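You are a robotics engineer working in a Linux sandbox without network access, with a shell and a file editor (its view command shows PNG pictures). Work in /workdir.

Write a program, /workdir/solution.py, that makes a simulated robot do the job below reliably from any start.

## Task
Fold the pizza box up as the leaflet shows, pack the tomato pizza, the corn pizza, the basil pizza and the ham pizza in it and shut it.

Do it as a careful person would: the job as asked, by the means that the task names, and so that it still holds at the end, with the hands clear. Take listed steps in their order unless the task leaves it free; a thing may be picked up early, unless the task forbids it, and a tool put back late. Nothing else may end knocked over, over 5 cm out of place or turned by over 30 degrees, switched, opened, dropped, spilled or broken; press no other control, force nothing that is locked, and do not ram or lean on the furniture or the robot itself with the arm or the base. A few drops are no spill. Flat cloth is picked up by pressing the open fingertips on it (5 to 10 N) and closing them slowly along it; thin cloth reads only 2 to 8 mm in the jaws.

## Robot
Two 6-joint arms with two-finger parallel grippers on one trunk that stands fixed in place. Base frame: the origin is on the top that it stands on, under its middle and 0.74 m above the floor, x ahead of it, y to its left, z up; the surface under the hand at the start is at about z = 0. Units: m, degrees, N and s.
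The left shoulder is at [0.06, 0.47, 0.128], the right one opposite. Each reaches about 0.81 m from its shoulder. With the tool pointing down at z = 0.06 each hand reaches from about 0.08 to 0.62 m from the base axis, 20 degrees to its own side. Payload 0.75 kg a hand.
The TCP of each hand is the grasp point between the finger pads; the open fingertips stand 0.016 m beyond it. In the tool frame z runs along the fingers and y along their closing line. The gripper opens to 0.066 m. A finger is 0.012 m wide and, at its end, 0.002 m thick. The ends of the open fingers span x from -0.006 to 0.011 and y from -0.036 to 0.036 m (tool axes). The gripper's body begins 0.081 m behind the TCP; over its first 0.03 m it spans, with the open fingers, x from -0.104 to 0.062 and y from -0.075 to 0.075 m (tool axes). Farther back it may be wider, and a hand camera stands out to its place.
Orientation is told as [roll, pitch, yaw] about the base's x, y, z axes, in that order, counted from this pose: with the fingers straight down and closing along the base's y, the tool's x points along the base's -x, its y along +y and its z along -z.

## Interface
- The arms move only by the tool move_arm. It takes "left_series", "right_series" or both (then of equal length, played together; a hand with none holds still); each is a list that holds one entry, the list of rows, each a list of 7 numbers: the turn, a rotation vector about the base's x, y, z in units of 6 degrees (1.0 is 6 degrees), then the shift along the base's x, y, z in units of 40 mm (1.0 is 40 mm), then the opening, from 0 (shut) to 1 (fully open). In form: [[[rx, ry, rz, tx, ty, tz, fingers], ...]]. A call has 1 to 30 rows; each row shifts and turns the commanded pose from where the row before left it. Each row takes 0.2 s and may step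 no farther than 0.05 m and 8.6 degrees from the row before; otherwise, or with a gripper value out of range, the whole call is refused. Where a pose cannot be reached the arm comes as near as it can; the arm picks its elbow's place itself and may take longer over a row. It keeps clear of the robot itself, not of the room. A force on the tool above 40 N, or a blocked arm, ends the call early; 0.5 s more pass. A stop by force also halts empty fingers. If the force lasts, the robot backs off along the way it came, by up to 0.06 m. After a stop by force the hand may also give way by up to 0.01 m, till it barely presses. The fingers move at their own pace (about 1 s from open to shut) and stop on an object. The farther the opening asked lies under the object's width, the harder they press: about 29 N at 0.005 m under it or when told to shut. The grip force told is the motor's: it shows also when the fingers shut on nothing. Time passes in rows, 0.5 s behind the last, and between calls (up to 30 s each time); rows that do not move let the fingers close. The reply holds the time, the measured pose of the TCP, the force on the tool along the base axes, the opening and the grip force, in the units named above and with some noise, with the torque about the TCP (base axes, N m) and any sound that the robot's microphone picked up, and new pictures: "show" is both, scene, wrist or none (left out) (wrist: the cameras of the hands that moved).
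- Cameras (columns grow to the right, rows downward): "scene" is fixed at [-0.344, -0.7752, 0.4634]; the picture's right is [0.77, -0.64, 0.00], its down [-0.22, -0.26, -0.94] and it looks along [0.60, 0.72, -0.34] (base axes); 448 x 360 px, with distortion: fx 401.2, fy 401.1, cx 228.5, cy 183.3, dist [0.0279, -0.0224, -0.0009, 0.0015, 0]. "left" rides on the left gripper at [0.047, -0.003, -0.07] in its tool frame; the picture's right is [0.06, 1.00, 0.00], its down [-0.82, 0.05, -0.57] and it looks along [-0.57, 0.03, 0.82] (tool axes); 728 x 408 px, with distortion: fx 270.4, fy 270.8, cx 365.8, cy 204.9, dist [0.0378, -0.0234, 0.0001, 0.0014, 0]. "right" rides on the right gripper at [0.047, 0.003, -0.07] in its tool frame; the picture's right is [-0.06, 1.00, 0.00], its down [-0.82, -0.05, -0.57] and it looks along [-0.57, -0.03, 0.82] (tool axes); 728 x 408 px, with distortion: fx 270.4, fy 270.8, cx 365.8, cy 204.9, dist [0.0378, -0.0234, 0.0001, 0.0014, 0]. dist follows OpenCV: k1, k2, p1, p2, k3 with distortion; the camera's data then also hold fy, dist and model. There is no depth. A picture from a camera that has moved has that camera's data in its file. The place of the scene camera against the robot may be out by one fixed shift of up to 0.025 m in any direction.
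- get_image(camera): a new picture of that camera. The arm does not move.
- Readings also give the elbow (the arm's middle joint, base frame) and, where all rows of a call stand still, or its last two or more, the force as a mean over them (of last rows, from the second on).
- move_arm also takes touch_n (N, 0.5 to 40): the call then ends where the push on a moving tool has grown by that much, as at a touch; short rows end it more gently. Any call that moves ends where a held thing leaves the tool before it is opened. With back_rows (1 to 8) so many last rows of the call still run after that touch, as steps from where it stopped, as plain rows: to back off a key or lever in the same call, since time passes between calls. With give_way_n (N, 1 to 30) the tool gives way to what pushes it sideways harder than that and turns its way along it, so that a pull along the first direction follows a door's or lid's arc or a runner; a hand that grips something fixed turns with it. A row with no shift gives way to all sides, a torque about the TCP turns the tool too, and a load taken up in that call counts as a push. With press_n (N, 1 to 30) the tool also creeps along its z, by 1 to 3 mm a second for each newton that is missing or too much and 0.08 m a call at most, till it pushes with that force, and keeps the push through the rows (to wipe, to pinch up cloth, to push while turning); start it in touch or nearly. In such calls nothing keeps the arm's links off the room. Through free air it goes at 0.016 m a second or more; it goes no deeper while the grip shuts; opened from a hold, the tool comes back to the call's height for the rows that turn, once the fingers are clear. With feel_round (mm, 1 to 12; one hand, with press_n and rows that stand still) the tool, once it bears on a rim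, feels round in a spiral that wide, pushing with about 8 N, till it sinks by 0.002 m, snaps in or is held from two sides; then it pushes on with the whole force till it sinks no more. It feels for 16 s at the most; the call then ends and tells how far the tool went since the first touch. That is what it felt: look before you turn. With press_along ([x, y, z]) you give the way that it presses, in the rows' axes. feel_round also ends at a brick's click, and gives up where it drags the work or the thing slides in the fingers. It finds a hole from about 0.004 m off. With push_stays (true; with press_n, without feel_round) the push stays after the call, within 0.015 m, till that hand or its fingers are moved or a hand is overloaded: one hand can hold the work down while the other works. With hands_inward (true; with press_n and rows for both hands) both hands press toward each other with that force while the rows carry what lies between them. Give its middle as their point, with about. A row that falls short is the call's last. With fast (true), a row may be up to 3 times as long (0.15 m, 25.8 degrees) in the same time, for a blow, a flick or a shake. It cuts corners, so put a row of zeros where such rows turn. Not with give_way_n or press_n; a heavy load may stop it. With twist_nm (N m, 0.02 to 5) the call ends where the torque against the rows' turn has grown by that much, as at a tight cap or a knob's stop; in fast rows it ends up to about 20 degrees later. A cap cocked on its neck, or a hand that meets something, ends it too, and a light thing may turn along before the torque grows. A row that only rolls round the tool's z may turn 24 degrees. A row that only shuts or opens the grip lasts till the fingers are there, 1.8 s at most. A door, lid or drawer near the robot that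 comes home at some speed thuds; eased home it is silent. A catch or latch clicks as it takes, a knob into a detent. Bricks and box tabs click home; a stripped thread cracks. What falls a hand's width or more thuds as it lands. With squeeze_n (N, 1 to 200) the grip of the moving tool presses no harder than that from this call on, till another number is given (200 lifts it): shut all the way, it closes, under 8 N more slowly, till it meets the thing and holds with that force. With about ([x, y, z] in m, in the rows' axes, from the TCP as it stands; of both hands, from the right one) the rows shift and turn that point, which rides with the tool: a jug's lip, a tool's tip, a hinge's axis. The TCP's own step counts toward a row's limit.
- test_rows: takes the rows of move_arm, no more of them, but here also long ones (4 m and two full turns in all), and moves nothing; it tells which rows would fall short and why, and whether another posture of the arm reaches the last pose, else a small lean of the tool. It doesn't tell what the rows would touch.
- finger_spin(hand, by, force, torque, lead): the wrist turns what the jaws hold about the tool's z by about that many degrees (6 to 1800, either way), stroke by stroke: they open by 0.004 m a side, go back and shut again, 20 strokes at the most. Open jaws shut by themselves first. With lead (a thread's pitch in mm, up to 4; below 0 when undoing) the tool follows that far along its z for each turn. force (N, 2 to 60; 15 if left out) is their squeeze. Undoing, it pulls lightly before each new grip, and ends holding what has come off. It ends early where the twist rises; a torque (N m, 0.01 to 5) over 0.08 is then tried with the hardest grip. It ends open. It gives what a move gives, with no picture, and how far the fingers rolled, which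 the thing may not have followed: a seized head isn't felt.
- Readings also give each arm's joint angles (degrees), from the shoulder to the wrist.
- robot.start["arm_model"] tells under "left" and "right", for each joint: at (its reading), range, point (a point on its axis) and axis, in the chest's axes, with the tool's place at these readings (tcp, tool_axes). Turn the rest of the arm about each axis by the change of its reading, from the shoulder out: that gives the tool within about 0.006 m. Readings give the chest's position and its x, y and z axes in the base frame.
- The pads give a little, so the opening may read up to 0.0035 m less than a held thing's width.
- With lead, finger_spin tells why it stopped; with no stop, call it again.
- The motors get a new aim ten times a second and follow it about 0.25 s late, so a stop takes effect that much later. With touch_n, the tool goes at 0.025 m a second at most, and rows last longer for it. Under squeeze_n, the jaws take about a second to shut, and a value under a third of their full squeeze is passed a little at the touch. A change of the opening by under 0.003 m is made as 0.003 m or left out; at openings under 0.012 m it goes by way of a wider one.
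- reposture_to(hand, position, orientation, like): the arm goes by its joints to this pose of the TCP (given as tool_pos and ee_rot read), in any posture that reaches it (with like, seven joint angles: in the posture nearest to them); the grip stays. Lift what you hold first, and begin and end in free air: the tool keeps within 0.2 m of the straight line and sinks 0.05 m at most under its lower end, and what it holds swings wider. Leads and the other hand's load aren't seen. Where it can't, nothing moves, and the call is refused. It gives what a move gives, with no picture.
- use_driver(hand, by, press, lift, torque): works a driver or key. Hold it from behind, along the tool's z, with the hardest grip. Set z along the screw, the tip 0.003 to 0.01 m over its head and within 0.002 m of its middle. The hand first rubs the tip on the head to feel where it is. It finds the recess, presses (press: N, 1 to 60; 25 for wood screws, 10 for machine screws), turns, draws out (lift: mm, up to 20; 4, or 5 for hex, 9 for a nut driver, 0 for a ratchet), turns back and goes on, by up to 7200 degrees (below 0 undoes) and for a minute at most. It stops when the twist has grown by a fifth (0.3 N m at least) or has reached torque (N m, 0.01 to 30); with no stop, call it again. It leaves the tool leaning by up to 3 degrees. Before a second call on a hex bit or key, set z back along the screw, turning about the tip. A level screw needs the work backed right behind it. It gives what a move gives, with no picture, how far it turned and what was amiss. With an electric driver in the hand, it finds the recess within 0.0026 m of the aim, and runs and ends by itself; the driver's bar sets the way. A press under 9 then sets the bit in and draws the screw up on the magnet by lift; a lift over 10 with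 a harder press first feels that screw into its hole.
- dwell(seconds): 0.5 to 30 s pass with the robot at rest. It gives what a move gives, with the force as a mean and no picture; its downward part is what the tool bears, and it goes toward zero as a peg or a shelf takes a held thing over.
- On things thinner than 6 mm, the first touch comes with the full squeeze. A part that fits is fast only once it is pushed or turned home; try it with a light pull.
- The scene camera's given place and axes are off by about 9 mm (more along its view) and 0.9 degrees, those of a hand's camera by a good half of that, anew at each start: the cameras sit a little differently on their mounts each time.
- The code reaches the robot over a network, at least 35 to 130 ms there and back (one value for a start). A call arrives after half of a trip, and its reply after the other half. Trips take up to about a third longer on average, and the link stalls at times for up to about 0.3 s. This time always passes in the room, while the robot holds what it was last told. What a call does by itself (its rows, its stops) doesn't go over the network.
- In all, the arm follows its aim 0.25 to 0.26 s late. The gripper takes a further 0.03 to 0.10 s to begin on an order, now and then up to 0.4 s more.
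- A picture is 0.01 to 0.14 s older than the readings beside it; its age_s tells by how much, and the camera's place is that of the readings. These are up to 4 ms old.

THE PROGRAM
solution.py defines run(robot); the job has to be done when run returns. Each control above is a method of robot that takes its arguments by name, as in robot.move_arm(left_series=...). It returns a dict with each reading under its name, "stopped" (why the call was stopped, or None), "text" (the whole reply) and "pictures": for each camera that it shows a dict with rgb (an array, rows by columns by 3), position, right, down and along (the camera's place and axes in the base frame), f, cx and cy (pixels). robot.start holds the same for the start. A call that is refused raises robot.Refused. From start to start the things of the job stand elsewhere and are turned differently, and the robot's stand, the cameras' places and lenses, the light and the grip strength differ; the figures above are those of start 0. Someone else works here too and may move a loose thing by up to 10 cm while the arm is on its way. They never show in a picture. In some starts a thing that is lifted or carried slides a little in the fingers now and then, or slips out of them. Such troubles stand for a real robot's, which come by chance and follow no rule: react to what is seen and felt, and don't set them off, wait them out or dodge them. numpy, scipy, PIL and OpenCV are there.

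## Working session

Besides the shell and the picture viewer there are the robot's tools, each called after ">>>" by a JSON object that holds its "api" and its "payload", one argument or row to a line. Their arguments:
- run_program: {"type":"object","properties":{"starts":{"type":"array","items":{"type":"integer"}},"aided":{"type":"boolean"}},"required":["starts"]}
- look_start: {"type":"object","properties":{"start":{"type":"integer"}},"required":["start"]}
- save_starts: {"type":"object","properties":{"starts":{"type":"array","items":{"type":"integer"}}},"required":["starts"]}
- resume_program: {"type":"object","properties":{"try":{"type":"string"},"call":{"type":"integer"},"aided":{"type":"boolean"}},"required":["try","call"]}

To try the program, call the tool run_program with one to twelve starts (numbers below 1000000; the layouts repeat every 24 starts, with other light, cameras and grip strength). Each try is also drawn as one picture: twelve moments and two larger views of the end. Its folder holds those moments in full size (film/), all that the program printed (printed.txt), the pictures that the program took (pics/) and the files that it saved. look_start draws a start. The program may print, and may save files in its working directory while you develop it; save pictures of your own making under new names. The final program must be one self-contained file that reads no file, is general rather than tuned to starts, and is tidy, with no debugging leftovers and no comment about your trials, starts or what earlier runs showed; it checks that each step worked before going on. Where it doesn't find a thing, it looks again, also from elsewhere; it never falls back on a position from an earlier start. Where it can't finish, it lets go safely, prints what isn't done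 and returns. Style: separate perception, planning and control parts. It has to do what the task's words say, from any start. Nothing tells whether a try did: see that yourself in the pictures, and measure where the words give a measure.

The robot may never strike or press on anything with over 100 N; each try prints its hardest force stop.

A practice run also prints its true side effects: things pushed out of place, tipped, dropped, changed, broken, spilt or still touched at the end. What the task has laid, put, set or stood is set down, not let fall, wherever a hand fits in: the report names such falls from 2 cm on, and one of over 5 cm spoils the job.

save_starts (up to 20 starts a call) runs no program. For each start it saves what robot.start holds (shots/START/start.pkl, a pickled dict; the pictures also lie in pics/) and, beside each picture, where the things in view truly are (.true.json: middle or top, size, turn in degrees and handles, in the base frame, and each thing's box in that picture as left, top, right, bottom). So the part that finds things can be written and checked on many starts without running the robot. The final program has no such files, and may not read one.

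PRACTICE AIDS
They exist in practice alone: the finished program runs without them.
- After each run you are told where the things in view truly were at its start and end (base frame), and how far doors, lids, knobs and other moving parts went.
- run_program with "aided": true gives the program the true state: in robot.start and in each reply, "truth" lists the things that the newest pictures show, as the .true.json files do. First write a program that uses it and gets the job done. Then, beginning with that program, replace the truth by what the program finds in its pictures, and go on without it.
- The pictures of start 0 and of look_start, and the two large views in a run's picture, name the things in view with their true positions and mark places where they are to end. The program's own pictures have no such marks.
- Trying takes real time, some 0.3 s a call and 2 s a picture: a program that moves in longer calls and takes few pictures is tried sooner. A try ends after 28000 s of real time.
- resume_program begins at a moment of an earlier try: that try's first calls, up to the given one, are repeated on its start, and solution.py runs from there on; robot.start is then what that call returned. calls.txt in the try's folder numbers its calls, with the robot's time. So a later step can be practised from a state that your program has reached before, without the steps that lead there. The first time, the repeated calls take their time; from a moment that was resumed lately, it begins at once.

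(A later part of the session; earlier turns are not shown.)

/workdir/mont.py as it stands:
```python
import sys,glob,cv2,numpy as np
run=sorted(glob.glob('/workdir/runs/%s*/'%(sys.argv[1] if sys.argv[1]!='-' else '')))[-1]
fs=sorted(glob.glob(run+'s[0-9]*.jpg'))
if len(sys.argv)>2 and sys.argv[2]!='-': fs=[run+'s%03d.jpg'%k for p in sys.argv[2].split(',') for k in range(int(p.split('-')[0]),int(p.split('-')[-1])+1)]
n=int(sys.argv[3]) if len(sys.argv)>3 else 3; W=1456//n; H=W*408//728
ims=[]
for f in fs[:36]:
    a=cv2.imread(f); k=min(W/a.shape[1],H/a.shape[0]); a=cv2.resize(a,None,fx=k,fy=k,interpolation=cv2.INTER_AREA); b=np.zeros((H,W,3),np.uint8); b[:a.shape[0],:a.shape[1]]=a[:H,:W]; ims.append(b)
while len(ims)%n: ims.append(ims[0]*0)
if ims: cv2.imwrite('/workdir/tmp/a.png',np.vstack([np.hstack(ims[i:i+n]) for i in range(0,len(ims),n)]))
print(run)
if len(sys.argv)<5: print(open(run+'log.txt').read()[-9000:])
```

>>> {"api": "run_program", "payload": {
  "starts": [49,53,66,54,58,61,64,65,70],
  "aided": true
}}

```text
start 49: the program ran to its end; ended at 1603 s after 696 calls; force stops 1, the hardest at 40 N; side effects: none; picture: runs/100_start49/film.png
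truly, at the start (base frame, m): pizza box middle [0.183, -0.065, 0.002], turned 169.0 degrees; tomato pizza middle [0.103, 0.207, 0.021], turned 97.0 degrees; pizza box inside top [0.182, -0.066, 0.003], turned 169.0 degrees; corn pizza middle [0.096, 0.3, 0.021], turned -180.0 degrees; basil pizza middle [-0.008, 0.292, 0.021], turned -84.0 degrees; ham pizza middle [0.0, 0.199, 0.021], turned 1.0 degrees; pizza box left lid wing middle [0.238, -0.312, 0.002], turned to 0.0 degrees (shut 90.0, open 0.0); pizza box lid flap middle [0.118, -0.394, 0.002], turned to 0.0 degrees (shut 90.0, open 0.0); pizza box left back ear middle [0.27, -0.2, 0.002], turned to 0.0 degrees (shut 90.0, open 0.0); pizza box lid middle [0.139, -0.289, 0.002], turned to 0.0 degrees (shut 90.0, open 0.0); pizza box back wall middle [0.16, -0.179, 0.002], turned to -0.0 degrees (shut 90.0, open 0.0); pizza box left side middle [0.292, -0.086, 0.002], turned to 0.0 degrees (shut 90.0, open 0.0)
truly, at the end (base frame, m): pizza box middle [0.185, -0.014, 0.002], turned 179.0 degrees; tomato pizza middle [0.157, -0.059, 0.012], turned 89.0 degrees; pizza box inside top [0.185, -0.016, 0.003], turned 179.0 degrees; corn pizza middle [0.224, -0.041, 0.012], turned 88.0 degrees; basil pizza middle [0.214, 0.025, 0.012], turned -91.0 degrees; ham pizza middle [0.149, 0.013, 0.012], turned 180.0 degrees; wooden serving board middle [0.048, 0.25, 0.006], turned 94.0 degrees; pizza box left back ear middle [0.242, -0.103, 0.027], turned to 91.1 degrees (shut 90.0, open 0.0); pizza box back wall middle [0.183, -0.106, 0.027], turned to 89.8 degrees (shut 90.0, open 0.0); pizza box wall top middle [0.187, 0.074, 0.052], turned to 79.6 degrees (shut 90.0, open 0.0); pizza box front wall middle [0.187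, 0.078, 0.027], turned to 89.5 degrees (shut 90.0, open 0.0); pizza box inner wall middle [0.187, 0.071, 0.028], turned to 99.5 degrees (shut 90.0, open 0.0); pizza box lid flap middle [0.187, 0.067, 0.024], turned to 87.8 degrees (shut 90.0, open 0.0); pizza box lid middle [0.185, -0.019, 0.048], turned to 92.4 degrees (shut 90.0, open 0.0); pizza box left lid wing middle [0.268, -0.018, 0.029], turned to 87.9 degrees (shut 90.0, open 0.0); pizza box left side middle [0.272, -0.016, 0.027], turned to 89.5 degrees (shut 90.0, open 0.0)
truly, parts that move: pizza box left lid wing turns from 90 (shut) to 0 (open) degrees: 0 at the start, 0 to 153.3 on the way, 87.9 at the end; pizza box lid flap turns from 90 (shut) to 0 (open) degrees: 0 at the start, 0 to 141.9 on the way, 87.8 at the end; pizza box left back ear turns from 90 (shut) to 0 (open) degrees: 0 at the start, -63.1 to 152.5 on the way, 91.1 at the end; pizza box lid turns from 90 (shut) to 0 (open) degrees: 0 at the start, -1 to 92.4 on the way, 92.4 at the end; pizza box back wall turns from 90 (shut) to 0 (open) degrees: -0 at the start, -0.9 to 90.6 on the way, 89.8 at the end; pizza box left side turns from 90 (shut) to 0 (open) degrees: 0 at the start, 0 to 156.5 on the way, 89.5 at the end; pizza box inner wall turns from 90 (shut) to 0 (open) degrees: 0 at the start, -0.1 to 140.3 on the way, 99.5 at the end; pizza box wall top turns from 90 (shut) to 0 (open) degrees: -0 at the start, -0.5 to 82.5 on the way, 79.6 at the end
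The box is folded, holds the four pizzas and is shut.

start 53: the program ran to its end; ended at 1616 s after 672 calls; force stops 0; side effects: none; picture: runs/100_start53/film.png
truly, at the start (base frame, m): pizza box middle [0.181, 0.065, 0.002], turned -3.0 degrees; tomato pizza middle [0.002, -0.189, 0.021], turned -86.0 degrees; pizza box inside top [0.181, 0.067, 0.003], turned -3.0 degrees; corn pizza middle [0.003, -0.283, 0.021], turned -3.0 degrees; basil pizza middle [0.107, -0.282, 0.021], turned 93.0 degrees; ham pizza middle [0.106, -0.188, 0.021], turned 178.0 degrees; pizza box right lid wing middle [0.296, 0.29, 0.002], turned to 0.0 degrees (shut 90.0, open 0.0); pizza box lid flap middle [0.2, 0.4, 0.002], turned to 0.0 degrees (shut 90.0, open 0.0); pizza box lid middle [0.194, 0.293, 0.002], turned to 0.0 degrees (shut 90.0, open 0.0); pizza box right back ear middle [0.299, 0.175, 0.002], turned to 0.0 degrees (shut 90.0, open 0.0); pizza box left lid wing middle [0.093, 0.302, 0.002], turned to 0.0 degrees (shut 90.0, open 0.0); pizza box back wall middle [0.188, 0.182, 0.002], turned to -0.0 degrees (shut 90.0, open 0.0); leaflet middle [0.444, 0.071, 0.133], turned -86.0 degrees
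truly, at the end (base frame, m): wooden serving board middle [0.055, -0.235, 0.006], turned -89.0 degrees; pizza box wall top middle [0.197, -0.087, 0.052], turned to 80.5 degrees (shut 90.0, open 0.0); pizza box front wall middle [0.197, -0.09, 0.027], turned to 89.5 degrees (shut 90.0, open 0.0); pizza box back wall middle [0.195, 0.093, 0.027], turned to 89.3 degrees (shut 90.0, open 0.0); pizza box inner wall middle [0.197, -0.083, 0.028], turned to 98.6 degrees (shut 90.0, open 0.0); leaflet middle [0.445, 0.071, 0.133], turned -87.0 degrees; pizza box lid middle [0.196, 0.007, 0.048], turned to 92.9 degrees (shut 90.0, open 0.0); pizza box right lid wing middle [0.278, 0.005, 0.029], turned to 89.8 degrees (shut 90.0, open 0.0); pizza box right side middle [0.283, 0.003, 0.027], turned to 89.5 degrees (shut 90.0, open 0.0); pizza box left lid wing middle [0.113, 0.004, 0.029], turned to 87.9 degrees (shut 90.0, open 0.0)
truly, parts that move: pizza box right lid wing turns from 90 (shut) to 0 (open) degrees: 0 at the start, 0 to 156.1 on the way, 89.8 at the end; pizza box lid flap turns from 90 (shut) to 0 (open) degrees: 0 at the start, 0 to 142.5 on the way, 87.3 at the end; pizza box lid turns from 90 (shut) to 0 (open) degrees: 0 at the start, -0.9 to 92.9 on the way, 92.9 at the end; pizza box right back ear turns from 90 (shut) to 0 (open) degrees: 0 at the start, -68.1 to 153.8 on the way, 90.1 at the end; pizza box left lid wing turns from 90 (shut) to 0 (open) degrees: 0 at the start, 0 to 147.3 on the way, 87.9 at the end; pizza box back wall turns from 90 (shut) to 0 (open) degrees: -0 at the start, -0.5 to 90.5 on the way, 89.3 at the end; pizza box right side turns from 90 (shut) to 0 (open) degrees: 0 at the start, 0 to 157.8 on the way, 89.5 at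 the end; pizza box left side turns from 90 (shut) to 0 (open) degrees: 0 at the start, 0 to 154.8 on the way, 89.5 at the end
The box is folded, holds the four pizzas and is shut.

start 66: the program ran to its end; ended at 1559 s after 696 calls; force stops 1, the hardest at 41 N; side effects: none; picture: runs/100_start66/film.png
truly, at the start (base frame, m): pizza box middle [0.179, 0.073, 0.002], turned 9.0 degrees; tomato pizza middle [0.021, -0.239, 0.021], turned -61.0 degrees; pizza box inside top [0.178, 0.074, 0.003], turned 9.0 degrees; corn pizza middle [0.062, -0.324, 0.021], turned 22.0 degrees; basil pizza middle [0.155, -0.279, 0.021], turned 118.0 degrees; ham pizza middle [0.115, -0.194, 0.021], turned -157.0 degrees; pizza box right lid wing middle [0.241, 0.318, 0.002], turned to 0.0 degrees (shut 90.0, open 0.0); leaflet middle [0.485, 0.183, 0.133], turned -87.0 degrees; pizza box lid flap middle [0.124, 0.403, 0.002], turned to 0.0 degrees (shut 90.0, open 0.0); pizza box right back ear middle [0.27, 0.206, 0.002], turned to 0.0 degrees (shut 90.0, open 0.0); pizza box lid middle [0.141, 0.298, 0.002], turned to 0.0 degrees (shut 90.0, open 0.0); pizza box back wall middle [0.16, 0.188, 0.002], turned to -0.0 degrees (shut 90.0, open 0.0); wooden serving board middle [0.088, -0.259, 0.006], turned -64.0 degrees; pizza box right side middle [0.289, 0.091, 0.002], turned to 0.0 degrees (shut 90.0, open 0.0); pizza box left lid wing middle [0.041, 0.285, 0.002], turned to 0.0 degrees (shut 90.0, open 0.0)
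truly, at the end (base frame, m): wooden serving board middle [0.087, -0.261, 0.006], turned -64.0 degrees; pizza box wall top middle [0.193, -0.091, 0.052], turned to 78.5 degrees (shut 90.0, open 0.0); leaflet middle [0.485, 0.183, 0.133], turned -87.0 degrees; pizza box front wall middle [0.193, -0.094, 0.027], turned to 89.6 degrees (shut 90.0, open 0.0); pizza box inner wall middle [0.193, -0.087, 0.028], turned to 100.5 degrees (shut 90.0, open 0.0); pizza box back wall middle [0.194, 0.09, 0.027], turned to 88.7 degrees (shut 90.0, open 0.0); pizza box lid middle [0.194, 0.004, 0.048], turned to 93.5 degrees (shut 90.0, open 0.0); pizza box right side middle [0.28, -0.003, 0.027], turned to 89.5 degrees (shut 90.0, open 0.0); pizza box right lid wing middle [0.276, 0.001, 0.029], turned to 89.5 degrees (shut 90.0, open 0.0); pizza box left side middle [0.107, -0.002, 0.027], turned to 89.5 degrees (shut 90.0, open 0.0); pizza box left lid wing middle [0.111, 0.001, 0.029], turned to 88.7 degrees (shut 90.0, open 0.0)
truly, parts that move: pizza box right lid wing turns from 90 (shut) to 0 (open) degrees: 0 at the start, 0 to 152.5 on the way, 89.5 at the end; pizza box lid flap turns from 90 (shut) to 0 (open) degrees: 0 at the start, 0 to 138.4 on the way, 86.5 at the end; pizza box right back ear turns from 90 (shut) to 0 (open) degrees: 0 at the start, -73.4 to 153.4 on the way, 89.5 at the end; pizza box lid turns from 90 (shut) to 0 (open) degrees: 0 at the start, -0.2 to 93.5 on the way, 93.5 at the end; pizza box back wall turns from 90 (shut) to 0 (open) degrees: -0 at the start, -0.9 to 90.6 on the way, 88.7 at the end; pizza box right side turns from 90 (shut) to 0 (open) degrees: 0 at the start, 0 to 159.3 on the way, 89.5 at the end; pizza box left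 lid wing turns from 90 (shut) to 0 (open) degrees: 0 at the start, 0 to 150 on the way, 88.7 at the end; pizza box left back ear turns from 90 (shut) to 0 (open) degrees: 0 at the start, -62.6 to 153.6 on the way, 89.5 at the end
The box is folded, holds the four pizzas and is shut.

start 54: the program ran to its end; ended at 1530 s after 665 calls; force stops 0; side effects: none; picture: runs/100_start54/film.png
truly, at the start (base frame, m): pizza box middle [0.182, -0.094, 0.002], turned 151.0 degrees; tomato pizza middle [0.156, 0.234, 0.021], turned 128.0 degrees; pizza box inside top [0.181, -0.096, 0.003], turned 151.0 degrees; corn pizza middle [0.101, 0.31, 0.021], turned -149.0 degrees; basil pizza middle [0.017, 0.25, 0.021], turned -53.0 degrees; ham pizza middle [0.071, 0.174, 0.021], turned 32.0 degrees; pizza box left lid wing middle [0.16, -0.346, 0.002], turned to 0.0 degrees (shut 90.0, open 0.0); pizza box left back ear middle [0.224, -0.25, 0.002], turned to 0.0 degrees (shut 90.0, open 0.0); pizza box left side middle [0.28, -0.148, 0.002], turned to 0.0 degrees (shut 90.0, open 0.0); pizza box lid middle [0.072, -0.295, 0.002], turned to 0.0 degrees (shut 90.0, open 0.0); pizza box back wall middle [0.126, -0.197, 0.002], turned to -0.0 degrees (shut 90.0, open 0.0); pizza box lid flap middle [0.021, -0.389, 0.002], turned to 0.0 degrees (shut 90.0, open 0.0); wooden serving board middle [0.086, 0.242, 0.006], turned 125.0 degrees
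truly, at the end (base frame, m): pizza box middle [0.19, -0.018, 0.002], turned 180.0 degrees; tomato pizza middle [0.164, -0.063, 0.012], turned 89.0 degrees; corn pizza middle [0.229, -0.047, 0.012], turned 89.0 degrees; basil pizza middle [0.222, 0.022, 0.012], turned 0.0 degrees; ham pizza middle [0.151, 0.01, 0.012], turned 90.0 degrees; wooden serving board middle [0.086, 0.242, 0.006], turned 125.0 degrees; pizza box left back ear middle [0.249, -0.107, 0.027], turned to 89.4 degrees (shut 90.0, open 0.0); pizza box back wall middle [0.19, -0.111, 0.027], turned to 87.4 degrees (shut 90.0, open 0.0); pizza box wall top middle [0.191, 0.07, 0.052], turned to 77.6 degrees (shut 90.0, open 0.0); pizza box right back ear middle [0.131, -0.107, 0.027], turned to 89.4 degrees (shut 90.0, open 0.0); pizza box front wall middle [0.191, 0.073, 0.027], turned to 89.6 degrees (shut 90.0, open 0.0); pizza box inner wall middle [0.191, 0.066, 0.028], turned to 101.4 degrees (shut 90.0, open 0.0); pizza box lid flap middle [0.19, 0.062, 0.033], turned to 87.6 degrees (shut 90.0, open 0.0); pizza box lid middle [0.19, -0.026, 0.052], turned to 92.0 degrees (shut 90.0, open 0.0); pizza box left lid wing middle [0.273, -0.022, 0.033], turned to 87.8 degrees (shut 90.0, open 0.0); pizza box left side middle [0.277, -0.019, 0.027], turned to 89.5 degrees (shut 90.0, open 0.0)
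truly, parts that move: pizza box left lid wing turns from 90 (shut) to 0 (open) degrees: 0 at the start, 0 to 149.9 on the way, 87.8 at the end; pizza box left back ear turns from 90 (shut) to 0 (open) degrees: 0 at the start, -40 to 152.3 on the way, 89.4 at the end; pizza box left side turns from 90 (shut) to 0 (open) degrees: 0 at the start, 0 to 149.6 on the way, 89.5 at the end; pizza box lid turns from 90 (shut) to 0 (open) degrees: 0 at the start, -0.8 to 92 on the way, 92 at the end; pizza box back wall turns from 90 (shut) to 0 (open) degrees: -0 at the start, -0.6 to 90.5 on the way, 87.4 at the end; pizza box lid flap turns from 90 (shut) to 0 (open) degrees: 0 at the start, 0 to 142.9 on the way, 87.6 at the end; pizza box right front ear turns from 90 (shut) to 0 (open) degrees: -0 at the start, -68.2 to 153.6 on the way, 89.6 at the end; pizza box inner wall turns from 90 (shut) to 0 (open) degrees: 0 at the start, -0.1 to 142.3 on the way, 101.4 at the end
The box is folded, holds the four pizzas and is shut.

start 58: the program ran to its end; ended at 1589 s after 704 calls; force stops 1, the hardest at 40 N; side effects: none; picture: runs/100_start58/film.png
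truly, at the start (base frame, m): pizza box middle [0.209, -0.129, 0.002], turned 164.0 degrees; tomato pizza middle [0.251, 0.177, 0.021], turned 72.0 degrees; pizza box inside top [0.208, -0.131, 0.003], turned 164.0 degrees; corn pizza middle [0.285, 0.265, 0.021], turned 155.0 degrees; basil pizza middle [0.188, 0.303, 0.021], turned -109.0 degrees; ham pizza middle [0.154, 0.215, 0.021], turned -24.0 degrees; pizza box wall top middle [0.249, 0.011, 0.002], turned to -0.0 degrees (shut 90.0, open 0.0); pizza box inner wall middle [0.257, 0.037, 0.002], turned to 0.0 degrees (shut 90.0, open 0.0); pizza box front wall middle [0.242, -0.017, 0.002], turned to -0.0 degrees (shut 90.0, open 0.0); pizza box left front ear middle [0.349, -0.047, 0.002], turned to -0.0 degrees (shut 90.0, open 0.0); pizza box right front ear middle [0.135, 0.015, 0.002], turned to -0.0 degrees (shut 90.0, open 0.0); pizza box left side middle [0.316, -0.16, 0.002], turned to 0.0 degrees (shut 90.0, open 0.0); pizza box right side middle [0.102, -0.098, 0.002], turned to 0.0 degrees (shut 90.0, open 0.0); wooden serving board middle [0.219, 0.24, 0.006], turned 69.0 degrees; pizza box back wall middle [0.176, -0.241, 0.002], turned to -0.0 degrees (shut 90.0, open 0.0); pizza box left back ear middle [0.284, -0.272, 0.002], turned to 0.0 degrees (shut 90.0, open 0.0)
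truly, at the end (base frame, m): pizza box middle [0.174, 0.005, 0.002], turned 176.0 degrees; tomato pizza middle [0.146, -0.036, 0.012], turned -3.0 degrees; pizza box inside top [0.173, 0.003, 0.003], turned 176.0 degrees; corn pizza middle [0.212, -0.024, 0.012], turned -4.0 degrees; basil pizza middle [0.207, 0.044, 0.012], turned 177.0 degrees; ham pizza middle [0.139, 0.036, 0.012], turned -3.0 degrees; wooden serving board middle [0.219, 0.24, 0.006], turned 69.0 degrees; pizza box wall top middle [0.179, 0.093, 0.052], turned to 79.9 degrees (shut 90.0, open 0.0); pizza box front wall middle [0.179, 0.097, 0.027], turned to 89.5 degrees (shut 90.0, open 0.0); pizza box inner wall middle [0.179, 0.09, 0.028], turned to 99.1 degrees (shut 90.0, open 0.0); pizza box left back ear middle [0.227, -0.086, 0.027], turned to 91.0 degrees (shut 90.0, open 0.0); pizza box lid flap middle [0.179, 0.086, 0.024], turned to 87.7 degrees (shut 90.0, open 0.0); pizza box back wall middle [0.168, -0.086, 0.027], turned to 89.7 degrees (shut 90.0, open 0.0); pizza box right back ear middle [0.11, -0.079, 0.027], turned to 91.5 degrees (shut 90.0, open 0.0); pizza box lid middle [0.173, 0.0, 0.048], turned to 92.5 degrees (shut 90.0, open 0.0); pizza box left side middle [0.26, 0.0, 0.027], turned to 89.5 degrees (shut 90.0, open 0.0)
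truly, parts that move: pizza box wall top turns from 90 (shut) to 0 (open) degrees: -0 at the start, -0.6 to 82.9 on the way, 79.9 at the end; pizza box inner wall turns from 90 (shut) to 0 (open) degrees: 0 at the start, -0.1 to 141.2 on the way, 99.1 at the end; pizza box front wall turns from 90 (shut) to 0 (open) degrees: -0 at the start, -0.2 to 91.8 on the way, 89.5 at the end; pizza box left front ear turns from 90 (shut) to 0 (open) degrees: -0 at the start, -29.6 to 151.8 on the way, 89.6 at the end; pizza box right front ear turns from 90 (shut) to 0 (open) degrees: -0 at the start, -68.7 to 152.9 on the way, 89.6 at the end; pizza box left side turns from 90 (shut) to 0 (open) degrees: 0 at the start, 0 to 148.8 on the way, 89.5 at the end; pizza box right side turns from 90 (shut) to 0 (open) degrees: 0 at the start, 0 to 158 on the way, 89.5 at the end; pizza box back wall turns from 90 (shut) to 0 (open) degrees: -0 at the start, -0.8 to 90.5 on the way, 89.7 at the end
The box is folded, holds the four pizzas and is shut.

start 61: the program ran to its end; ended at 1542 s after 682 calls; force stops 0; side effects: none; picture: runs/100_start61/film.png
truly, at the start (base frame, m): pizza box middle [0.181, -0.107, 0.002], turned -174.0 degrees; tomato pizza middle [0.2, 0.217, 0.021], turned 111.0 degrees; pizza box inside top [0.182, -0.109, 0.003], turned -174.0 degrees; corn pizza middle [0.171, 0.307, 0.021], turned -166.0 degrees; basil pizza middle [0.072, 0.274, 0.021], turned -70.0 degrees; ham pizza middle [0.102, 0.185, 0.021], turned 15.0 degrees; pizza box left lid wing middle [0.306, -0.327, 0.002], turned to 0.0 degrees (shut 90.0, open 0.0); pizza box lid flap middle [0.215, -0.44, 0.002], turned to 0.0 degrees (shut 90.0, open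 0.0); pizza box lid middle [0.205, -0.334, 0.002], turned to 0.0 degrees (shut 90.0, open 0.0); pizza box left back ear middle [0.304, -0.211, 0.002], turned to 0.0 degrees (shut 90.0, open 0.0); pizza box right lid wing middle [0.104, -0.348, 0.002], turned to 0.0 degrees (shut 90.0, open 0.0); pizza box back wall middle [0.193, -0.223, 0.002], turned to -0.0 degrees (shut 90.0, open 0.0); wooden serving board middle [0.136, 0.246, 0.006], turned 108.0 degrees; pizza box left side middle [0.293, -0.096, 0.002], turned to 0.0 degrees (shut 90.0, open 0.0); pizza box right back ear middle [0.082, -0.234, 0.002], turned to 0.0 degrees (shut 90.0, open 0.0)
truly, at the end (base frame, m): pizza box middle [0.189, -0.011, 0.002], turned 180.0 degrees; tomato pizza middle [0.16, -0.053, 0.012], turned 89.0 degrees; corn pizza middle [0.227, -0.039, 0.012], turned -92.0 degrees; basil pizza middle [0.215, 0.027, 0.012], turned -90.0 degrees; ham pizza middle [0.145, 0.019, 0.012], turned 89.0 degrees; wooden serving board middle [0.136, 0.246, 0.006], turned 108.0 degrees; pizza box left back ear middle [0.247, -0.099, 0.027], turned to 90.6 degrees (shut 90.0, open 0.0); pizza box wall top middle [0.189, 0.078, 0.052], turned to 78.0 degrees (shut 90.0, open 0.0); pizza box back wall middle [0.188, -0.103, 0.027], turned to 88.5 degrees (shut 90.0, open 0.0); pizza box front wall middle [0.189, 0.081, 0.027], turned to 89.6 degrees (shut 90.0, open 0.0); pizza box inner wall middle [0.189, 0.074, 0.028], turned to 101.0 degrees (shut 90.0, open 0.0); pizza box lid flap middle [0.189, 0.07, 0.026], turned to 86.9 degrees (shut 90.0, open 0.0); pizza box lid middle [0.189, -0.017, 0.049], turned to 93.1 degrees (shut 90.0, open 0.0); pizza box left lid wing middle [0.271, -0.015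, 0.03], turned to 87.9 degrees (shut 90.0, open 0.0); pizza box left side middle [0.275, -0.011, 0.027], turned to 89.6 degrees (shut 90.0, open 0.0); pizza box right side middle [0.102, -0.01, 0.027], turned to 89.6 degrees (shut 90.0, open 0.0)
truly, parts that move: pizza box left lid wing turns from 90 (shut) to 0 (open) degrees: 0 at the start, 0 to 146.5 on the way, 87.9 at the end; pizza box lid flap turns from 90 (shut) to 0 (open) degrees: 0 at the start, 0 to 141.8 on the way, 86.9 at the end; pizza box lid turns from 90 (shut) to 0 (open) degrees: 0 at the start, -0.8 to 93.1 on the way, 93.1 at the end; pizza box left back ear turns from 90 (shut) to 0 (open) degrees: 0 at the start, -61.3 to 153.4 on the way, 90.6 at the end; pizza box right lid wing turns from 90 (shut) to 0 (open) degrees: 0 at the start, 0 to 152.3 on the way, 90 at the end; pizza box back wall turns from 90 (shut) to 0 (open) degrees: -0 at the start, -0.7 to 90.5 on the way, 88.5 at the end; pizza box left side turns from 90 (shut) to 0 (open) degrees: 0 at the start, 0 to 155.9 on the way, 89.6 at the end; pizza box right back ear turns from 90 (shut) to 0 (open) degrees: 0 at the start, -27.9 to 152.6 on the way, 89.5 at the end
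The box is folded, holds the four pizzas and is shut.

start 64: the program ran to its end; ended at 430 s after 210 calls; force stops 0; side effects: pizza box left front ear is still touched; picture: runs/100_start64/film.png
truly, at the start (base frame, m): pizza box middle [0.173, 0.124, 0.002], turned -19.0 degrees; tomato pizza middle [0.069, -0.206, 0.021], turned -72.0 degrees; corn pizza middle [0.094, -0.297, 0.021], turned 11.0 degrees; basil pizza middle [0.194, -0.27, 0.021], turned 107.0 degrees; ham pizza middle [0.17, -0.179, 0.021], turned -168.0 degrees; pizza box lid flap middle [0.283, 0.441, 0.002], turned to 0.0 degrees (shut 90.0, open 0.0); pizza box right lid wing middle [0.345, 0.309, 0.002], turned to 0.0 degrees (shut 90.0, open 0.0); pizza box lid middle [0.248, 0.34, 0.002], turned to 0.0 degrees (shut 90.0, open 0.0); pizza box left lid wing middle [0.153, 0.376, 0.002], turned to 0.0 degrees (shut 90.0, open 0.0); pizza box right back ear middle [0.317, 0.197, 0.002], turned to 0.0 degrees (shut 90.0, open 0.0); pizza box back wall middle [0.211, 0.234, 0.002], turned to -0.0 degrees (shut 90.0, open 0.0); leaflet middle [0.445, 0.125, 0.133], turned -102.0 degrees; wooden serving board middle [0.132, -0.238, 0.006], turned -75.0 degrees; pizza box left back ear middle [0.106, 0.271, 0.002], turned to 0.0 degrees (shut 90.0, open 0.0); pizza box right side middle [0.278, 0.087, 0.002], turned to 0.0 degrees (shut 90.0, open 0.0)
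truly, at the end (base frame, m): pizza box middle [0.184, 0.131, 0.002], turned -5.0 degrees; tomato pizza middle [0.069, -0.206, 0.021], turned -72.0 degrees; pizza box inside top [0.185, 0.133, 0.003], turned -5.0 degrees; corn pizza middle [0.094, -0.297, 0.021], turned 11.0 degrees; basil pizza middle [0.194, -0.27, 0.021], turned 107.0 degrees; ham pizza middle [0.17, -0.179, 0.021], turned -168.0 degrees; pizza box lid middle [0.204, 0.359, 0.002], turned to 0.0 degrees (shut 90.0, open 0.0); pizza box right lid wing middle [0.306, 0.353, 0.002], turned to 0.2 degrees (shut 90.0, open 0.0); pizza box lid flap middle [0.213, 0.465, 0.002], turned to 0.0 degrees (shut 90.0, open 0.0); pizza box back wall middle [0.195, 0.248, 0.002], turned to -0.0 degrees (shut 90.0, open 0.0); pizza box right back ear middle [0.306, 0.237, 0.002], turned to 0.3 degrees (shut 90.0, open 0.0); wooden serving board middle [0.132, -0.238, 0.006], turned -75.0 degrees; pizza box left lid wing middle [0.103, 0.371, 0.002], turned to 0.0 degrees (shut 90.0, open 0.0); pizza box left back ear middle [0.09, 0.25, 0.026], turned to -38.3 degrees (shut 90.0, open 0.0); leaflet middle [0.445, 0.125, 0.133], turned -102.0 degrees; pizza box right side middle [0.296, 0.121, 0.002], turned to 0.1 degrees (shut 90.0, open 0.0)
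truly, parts that move: pizza box lid flap turns from 90 (shut) to 0 (open) degrees: 0 at the start, 0 to 0 on the way, 0 at the end; pizza box right lid wing turns from 90 (shut) to 0 (open) degrees: 0 at the start, 0 to 0.2 on the way, 0.2 at the end; pizza box lid turns from 90 (shut) to 0 (open) degrees: 0 at the start, -0.2 to 0 on the way, 0 at the end; pizza box left lid wing turns from 90 (shut) to 0 (open) degrees: 0 at the start, 0 to 0 on the way, 0 at the end; pizza box right back ear turns from 90 (shut) to 0 (open) degrees: 0 at the start, 0 to 0.3 on the way, 0.3 at the end; pizza box back wall turns from 90 (shut) to 0 (open) degrees: -0 at the start, -0.4 to 0.2 on the way, -0 at the end; pizza box left back ear turns from 90 (shut) to 0 (open) degrees: 0 at the start, -69.4 to 0.1 on the way, -38.3 at the end; pizza box right side turns from 90 (shut) to 0 (open) degrees: 0 at the start, 0 to 0.2 on the way, 0.1 at the end
Stopped, because the box does not stay where it is put. Not done: fold the side walls, fold the front ears, crease the inner wall, roll the front wall over, fold the back ears, crease the lid's flap and wings, raise the back wall, pack the pizzas, shut the lid.

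start 65: the program ran to its end; ended at 1625 s after 693 calls; force stops 1, the hardest at 40 N; side effects: none; picture: runs/100_start65/film.png
truly, at the start (base frame, m): pizza box middle [0.158, 0.129, 0.002], turned -9.0 degrees; tomato pizza middle [0.147, -0.221, 0.021], turned -63.0 degrees; pizza box inside top [0.159, 0.131, 0.003], turned -9.0 degrees; corn pizza middle [0.185, -0.307, 0.021], turned 20.0 degrees; basil pizza middle [0.28, -0.266, 0.021], turned 116.0 degrees; ham pizza middle [0.243, -0.179, 0.021], turned -159.0 degrees; wooden serving board middle [0.214, -0.243, 0.006], turned -66.0 degrees; leaflet middle [0.436, 0.24, 0.133], turned -92.0 degrees; pizza box right lid wing middle [0.293, 0.343, 0.002], turned to 0.0 degrees (shut 90.0, open 0.0); pizza box lid flap middle [0.209, 0.46, 0.002], turned to 0.0 degrees (shut 90.0, open 0.0); pizza box lid middle [0.193, 0.355, 0.002], turned to 0.0 degrees (shut 90.0, open 0.0); pizza box right back ear middle [0.286, 0.227, 0.002], turned to 0.0 degrees (shut 90.0, open 0.0); pizza box right front ear middle [0.251, -0.004, 0.002], turned to -0.0 degrees (shut 90.0, open 0.0); pizza box inner wall middle [0.132, -0.042, 0.002], turned to 0.0 degrees (shut 90.0, open 0.0); pizza box back wall middle [0.176, 0.244, 0.002], turned to -0.0 degrees (shut 90.0, open 0.0); pizza box left lid wing middle [0.093, 0.373, 0.002], turned to 0.0 degrees (shut 90.0, open 0.0)
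truly, at the end (base frame, m): pizza box middle [0.196, 0.009, 0.002], turned 0.0 degrees; leaflet middle [0.436, 0.24, 0.133], turned -92.0 degrees; wooden serving board middle [0.214, -0.243, 0.006], turned -66.0 degrees; pizza box wall top middle [0.195, -0.08, 0.052], turned to 84.2 degrees (shut 90.0, open 0.0); pizza box back wall middle [0.196, 0.101, 0.027], turned to 89.6 degrees (shut 90.0, open 0.0); pizza box front wall middle [0.195, -0.083, 0.027], turned to 89.5 degrees (shut 90.0, open 0.0); pizza box inner wall middle [0.195, -0.076, 0.028], turned to 95.0 degrees (shut 90.0, open 0.0); pizza box lid middle [0.196, 0.014, 0.048], turned to 92.6 degrees (shut 90.0, open 0.0); pizza box right lid wing middle [0.278, 0.011, 0.029], turned to 90.1 degrees (shut 90.0, open 0.0); pizza box right side middle [0.282, 0.009, 0.027], turned to 89.5 degrees (shut 90.0, open 0.0); pizza box left lid wing middle [0.114, 0.012, 0.029], turned to 90.8 degrees (shut 90.0, open 0.0); pizza box left side middle [0.109, 0.009, 0.027], turned to 89.5 degrees (shut 90.0, open 0.0)
truly, parts that move: pizza box right lid wing turns from 90 (shut) to 0 (open) degrees: 0 at the start, 0 to 154 on the way, 90.1 at the end; pizza box lid flap turns from 90 (shut) to 0 (open) degrees: 0 at the start, 0 to 139.3 on the way, 87.5 at the end; pizza box lid turns from 90 (shut) to 0 (open) degrees: 0 at the start, -0.9 to 92.6 on the way, 92.6 at the end; pizza box right back ear turns from 90 (shut) to 0 (open) degrees: 0 at the start, -71.8 to 151.6 on the way, 89.6 at the end; pizza box right front ear turns from 90 (shut) to 0 (open) degrees: -0 at the start, -71.8 to 153.7 on the way, 89.6 at the end; pizza box inner wall turns from 90 (shut) to 0 (open) degrees: 0 at the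 start, 0 to 134.7 on the way, 95 at the end; pizza box back wall turns from 90 (shut) to 0 (open) degrees: -0 at the start, -1 to 90.5 on the way, 89.6 at the end; pizza box left lid wing turns from 90 (shut) to 0 (open) degrees: 0 at the start, 0 to 153.2 on the way, 90.8 at the end
The box is folded, holds the four pizzas and is shut.

start 70: the program ran to its end; ended at 590 s after 258 calls; force stops 0; side effects: none; picture: runs/100_start70/film.png
truly, at the start (base frame, m): pizza box middle [0.197, -0.107, 0.002], turned 177.0 degrees; tomato pizza middle [0.225, 0.19, 0.021], turned 96.0 degrees; pizza box inside top [0.197, -0.109, 0.003], turned 177.0 degrees; corn pizza middle [0.22, 0.284, 0.021], turned 179.0 degrees; basil pizza middle [0.116, 0.279, 0.021], turned -85.0 degrees; ham pizza middle [0.121, 0.185, 0.021], turned 0.0 degrees; pizza box left lid wing middle [0.287, -0.344, 0.002], turned to 0.0 degrees (shut 90.0, open 0.0); pizza box lid flap middle [0.181, -0.442, 0.002], turned to 0.0 degrees (shut 90.0, open 0.0); pizza box lid middle [0.186, -0.335, 0.002], turned to 0.0 degrees (shut 90.0, open 0.0); pizza box left back ear middle [0.303, -0.229, 0.002], turned to 0.0 degrees (shut 90.0, open 0.0); pizza box back wall middle [0.191, -0.224, 0.002], turned to -0.0 degrees (shut 90.0, open 0.0); wooden serving board middle [0.17, 0.235, 0.006], turned 93.0 degrees; pizza box right lid wing middle [0.084, -0.334, 0.002], turned to 0.0 degrees (shut 90.0, open 0.0); pizza box left side middle [0.309, -0.113, 0.002], turned to 0.0 degrees (shut 90.0, open 0.0); pizza box right back ear middle [0.08, -0.218, 0.002], turned to 0.0 degrees (shut 90.0, open 0.0)
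truly, at the end (base frame, m): pizza box middle [0.181, -0.122, 0.002], turned 179.0 degrees; tomato pizza middle [0.225, 0.19, 0.021], turned 96.0 degrees; pizza box inside top [0.181, -0.124, 0.003], turned 179.0 degrees; corn pizza middle [0.22, 0.284, 0.021], turned 179.0 degrees; basil pizza middle [0.116, 0.279, 0.021], turned -85.0 degrees; ham pizza middle [0.121, 0.185, 0.021], turned 0.0 degrees; pizza box left lid wing middle [0.28, -0.355, 0.002], turned to 0.1 degrees (shut 90.0, open 0.0); pizza box lid middle [0.178, -0.35, 0.002], turned to -0.0 degrees (shut 90.0, open 0.0); pizza box left back ear middle [0.283, -0.235, 0.026], turned to -33.8 degrees (shut 90.0, open 0.0); pizza box lid flap middle [0.177, -0.457, 0.002], turned to 0.0 degrees (shut 90.0, open 0.0); pizza box back wall middle [0.179, -0.239, 0.002], turned to 0.0 degrees (shut 90.0, open 0.0); wooden serving board middle [0.17, 0.235, 0.006], turned 93.0 degrees; pizza box right lid wing middle [0.076, -0.352, 0.002], turned to 0.4 degrees (shut 90.0, open 0.0); pizza box right back ear middle [0.079, -0.233, 0.026], turned to -30.5 degrees (shut 90.0, open 0.0); pizza box left side middle [0.269, -0.123, 0.027], turned to 86.5 degrees (shut 90.0, open 0.0); pizza box right side middle [0.094, -0.121, 0.027], turned to 89.6 degrees (shut 90.0, open 0.0)
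truly, parts that move: pizza box left lid wing turns from 90 (shut) to 0 (open) degrees: 0 at the start, 0 to 0.1 on the way, 0.1 at the end; pizza box lid flap turns from 90 (shut) to 0 (open) degrees: 0 at the start, 0 to 0 on the way, 0 at the end; pizza box lid turns from 90 (shut) to 0 (open) degrees: 0 at the start, -0.1 to 0 on the way, -0 at the end; pizza box left back ear turns from 90 (shut) to 0 (open) degrees: 0 at the start, -65.5 to 0.2 on the way, -33.8 at the end; pizza box back wall turns from 90 (shut) to 0 (open) degrees: -0 at the start, -0.1 to 0.2 on the way, 0 at the end; pizza box right lid wing turns from 90 (shut) to 0 (open) degrees: 0 at the start, 0 to 0.5 on the way, 0.4 at the end; pizza box left side turns from 90 (shut) to 0 (open) degrees: 0 at the start, 0 to 156.9 on the way, 86.5 at the end; pizza box right back ear turns from 90 (shut) to 0 (open) degrees: 0 at the start, -63 to 0.1 on the way, -30.5 at the end
Stopped, because out of reach. Not done: fold the front ears, crease the inner wall, roll the front wall over, fold the back ears, crease the lid's flap and wings, raise the back wall, pack the pizzas, shut the lid.
```

```bash
cd /workdir; python3 sm.py 100 64 | cut -c1-900; python3 sm.py 100 70 | cut -c1-700; grep -h "rate\|FAILED" runs/100_start{49,53,66,54,58,61,65}/log.txt | cut -c1-150 | tr '\n' ';'
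```

```text
===== 100_start64
#0 c0: @0(160,118,-19) @4(170,125,-18)
#1 c30: nw=5/10 nw=15 @10(182,128,-17) nw=34 nw=82 nfe=0/-8 nw=97 @14(176,140,-6) nw=98/88 nfe=-34/-63
  !! FAILED Unfinished('the box does not stay where it is put') call 133 ['fold_side_walls:154', 'place_box:206']
#1 c141:
  !! FAILED Unfinished('the box does not stay where it is put') call 171 ['fold_side_walls:154', 'place_box:206']
#1 c177:
  !! FAILED Unfinished('the box does not stay where it is put') call 203 ['fold_side_walls:154', 'place_box:206']
  end call 209 t 755
  snap 31 end nbe=-38 err [ 4 15  0] -5
===== 100_start70
#0 c0: @0(203,-103,3)
#1 c30: nw=7 nw=25 nw=42 nw=82 @12(213,-106,3) nw=92 @14(178,-114,0) fw=6 @17(162,-111,2) fw=25 fw=47 fw=85 ffe=0/-9 fbe=0/-9 fw=93
#2 c183: @22(192,-114,0) fw=87 [call 210] left hand out of reach, approached as far as the arm can: row 3 (row 3: the arm would meet the robot's body; short by 0
  !! FAILED Stopped('out of reach') call 210 ['fold_front_ears:210', 'fold_ears:198', 'turn_ear:172', 'go:205', 'move:201'] [call 211] left hand out of reach, approached as far as the arm can: row 1 (row 1: the arm would meet the robot's body; short by 0
#2 c219: ffe=90 [call 229] left hand out of reach, approached as far as the arm can: row 3 (row 3: the arm would meet the robot's body; short by 0
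  !! FAILED Stopped('out of reach') call 229 ['fold_front_ears:210', 'fold_ears:198', 'turn_ear:172', 'go:205', 'move:201'] [call 230] left hand out of reach, approached as far as the arm can: row 1 (row 1: the arm would meet the robot's body; short by 0
#2 c238: [call 248] left hand out of reach, approached as far as the arm can: row 3 (row 3: the arm would meet the robot's body; short by 0
  !! FAILED Stopped('out of reach') call 248 ['fold_front_ears:210', 'fold_ears:198', 'turn_ear:172', 'go:205', 'move:201'] [call 249] left hand out of reach, approached as far as the arm can: row 1 (row 1: the arm would meet the robot's body; short by 0
  end call 257 t 917
  snap 32 end fbe=-34 nbe=-30 fw=86 nw=90 err [-8  2  0] -0
    rate True 128 67;    rate True 139 89;    rate True 128 68;    rate True 148 89;    rate False 27 47;    rate True 130 88;    rate True 51 49;    rate True 125 88;    rate True 113 64;    rate True 132 88;!! FAILED Stopped('out of reach') call 513 ['raise_back_wall:127', 'push_up:60', 'travel:63', 'travel:231', 'go:205', 'move:201'];    rate True 137 61;    rate True 145 89;    rate True 128 63;    rate True 129 86;
```

```bash
cd /workdir && grep "look" runs/100_start64/log.txt | sed -n 11,26p | cut -c1-130; python3 mont.py 100_start64 13,14,17,31 2 q; grep -A3 "^## 2" runs/100_start70/log.txt | head -8 | cut -c1-200; grep -m2 "call 210" -B4 runs/100_start70/log.txt | cut -c1-260; grep -B3 -A6 "call 513" runs/100_start*/log.txt | cut -c1-300
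```

```text
 look 10 c70 L  [182 128] -17 err [ 5 -2  0] -1 nw=34 
 look 11 c90 L  [185 132] -16 err [ 6 -2  0] -1 nw=82 nfe=0/-8 
 look 12 c105 L  [186 132] -16 err [ 6 -2  0] -1 nw=97 nfe=-34/-39 nbe=-41/-39 
 look 13 c107 L  [186 132] -16 err [ 6 -2  0] -1 nw=97 nfe=-35/-39 nbe=-40 
 look 14 c113 L  [176 140] -6 err [10 -2  0] -1 nw=98/88 nfe=-34/-63 nbe=-40/-38 
 look 15 c115 L  [177 143] -6 err [ 9 -5  0] -1 nw=92/88 nfe=-34/-62 nbe=-40/-38 
 look 16 c121 L  [182 137] -4 err [ 6 -4  0] -1 nw=90 nfe=-34/-69 nbe=-40/-38 
 look 17 c123 L  [181 138] -4 err [ 6 -3  0] -1 nw=90 nfe=-34/-67 nbe=-40/-38 
 look 18 c129 L  [179 138] -4 err [ 6 -4  0] -1 nw=89 nfe=-35/-72 nbe=-40/-38 
 look 19 c143 L  [182 139] -4 err [ 6 -4  0] -1 nw=89 nfe=-35/-68 nbe=-40/-38 
 look 20 c145 L  [182 139] -4 err [ 6 -4  0] -1 nw=89 nfe=-35/-68 nbe=-40/-38 
 look 21 c147 L  [182 139] -4 err [ 6 -4  0] -1 nw=89 nfe=-35/-68 nbe=-40/-38 
 look 22 c153 L  [181 134] -3 err [ 6 -4  0] -1 nw=90 nfe=-35/-75 nbe=-40/-38 
 look 23 c159 L  [180 134] -4 err [ 6 -4  0] -1 nw=89 nfe=-35/-76 nbe=-40/-38 
 look 24 c161 L  [179 135] -4 err [ 5 -3  0] -2 nw=89 nfe=-35/-74 nbe=-40/-38 
 look 25 c167 L  [179 135] -4 err [ 5 -4  0] -1 nw=89 nfe=-35/-76 nbe=-40/-38 
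/workdir/runs/100_start64/
## 2 fold the front ears call 183 t 673
 look 21 c185 L  [ 159 -109] 2 err [-5 -1  0] -1 nw=90 nbe=-32 fw=93 ffe=-33 fbe=-35 
 look 22 c191 L  [ 192 -114] 0 err [-4 -1  0] -1 nw=90 nbe=-31 fw=90 ffe=-33 fbe=-35 
 look 23 c193 L  [ 193 -114] 0 err [-5 -1  0] -1 nw=90 nfe=-30 nbe=-31 fw=90 fbe=-35 
--
## 2 fold the front ears call 219 t 807
 look 26 c221 L  [ 191 -118] 0 err [-5 -1  0] -1 nw=90 nbe=-31 fw=86 ffe=90 fbe=-35 
 look 27 c223 L  [ 191 -118] 0 err [-5 -1  0] -1 nw=90 nbe=-31 fw=87 ffe=89 fbe=-35 
 look 22 c191 L  [ 192 -114] 0 err [-4 -1  0] -1 nw=90 nbe=-31 fw=90 ffe=-33 fbe=-35 
 look 23 c193 L  [ 193 -114] 0 err [-5 -1  0] -1 nw=90 nfe=-30 nbe=-31 fw=90 fbe=-35 
 look 24 c199 F  [ 193 -115] 0 err [-5 -2 -1] -1 nw=90 nbe=-31 fw=90 ffe=-33 fbe=-35 
 look 25 c208 F  [ 193 -115] 0 err [-5 -2 -1] -1 nw=90 nfe=-30 nbe=-31 fw=87 fbe=-35 
  [call 210] left hand out of reach, approached as far as the arm can: row 3 (row 3: the arm would meet the robot's body; short by 0.005 m and 0.0 degrees)
!! FAILED Stopped('out of reach') call 210 ['fold_front_ears:210', 'fold_ears:198', 'turn_ear:172', 'go:205', 'move:201']
runs/100_start58/log.txt- look 56 c496 F  [183 -14] 5 err [-4  1  0] 2 FW=89 wt=90/80 iw=90/99 lf=82 nw=89 nfe=90 nwg=90 fw=89 ffe=90 
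runs/100_start58/log.txt- look 57 c500 L  [184 -14] 5 err [-5  2  0] 2 FW=89 wt=90/80 iw=90/99 nw=89 nfe=90 nbe=90 fw=89 ffe=90 fbe=89 
runs/100_start58/log.txt- look 58 c512 L  [184 -15] 5 err [-5  1  0] 1 FW=89 wt=90/80 iw=90/99 BW=15/17 nw=89 nfe=90 nbe=90 fw=89 ffe=90 fbe=89 
runs/100_start58/log.txt:  [call 513] right hand out of reach, approached as far as the arm can: row 14 (row 14: the arm would meet the robot's body; short by 0.022 m and 0.0 degrees)
runs/100_start58/log.txt:!! FAILED Stopped('out of reach') call 513 ['raise_back_wall:127', 'push_up:60', 'travel:63', 'travel:231', 'go:205', 'move:201']
runs/100_start58/log.txt-  [call 515] right hand out of reach, approached as far as the arm can: row 1 (row 1: the arm would meet the robot's body; short by 0.003 m and 1.0 degrees)
runs/100_start58/log.txt-## 7 raise the back wall call 521 t 2212
runs/100_start58/log.txt- look 59 c523 F  [180   0] 4 err [-4  2  0] 1 FW=89 wt=90/80 iw=90/99 lf=82/80 nw=89 nfe=90 nbe=90 fw=89 ffe=90 fbe=89 
runs/100_start58/log.txt- look 60 c527 L  [180   0] 4 err [-5  2  0] 1 FW=89 wt=90/80 iw=90/99 BW=2/16 nw=89 nfe=90 nbe=90 fw=89 ffe=90 fbe=89 
runs/100_start58/log.txt- look 61 c539 L  [180  -3] 5 err [-6  1  0] 2 FW=89 wt=90/80 iw=90/99 BW=16/19 nw=89 nfe=90 nbe=90 fw=89 ffe=90 fbe=89 
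runs/100_start58/log.txt- look 62 c547 L  [180  -2] 4 err [-6  1  0] 1 FW=89 wt=90/80 iw=90/99 lf=82/74 nw=89 nfe=90 nbe=90 fw=89 ffe=90 fbe=89 
```

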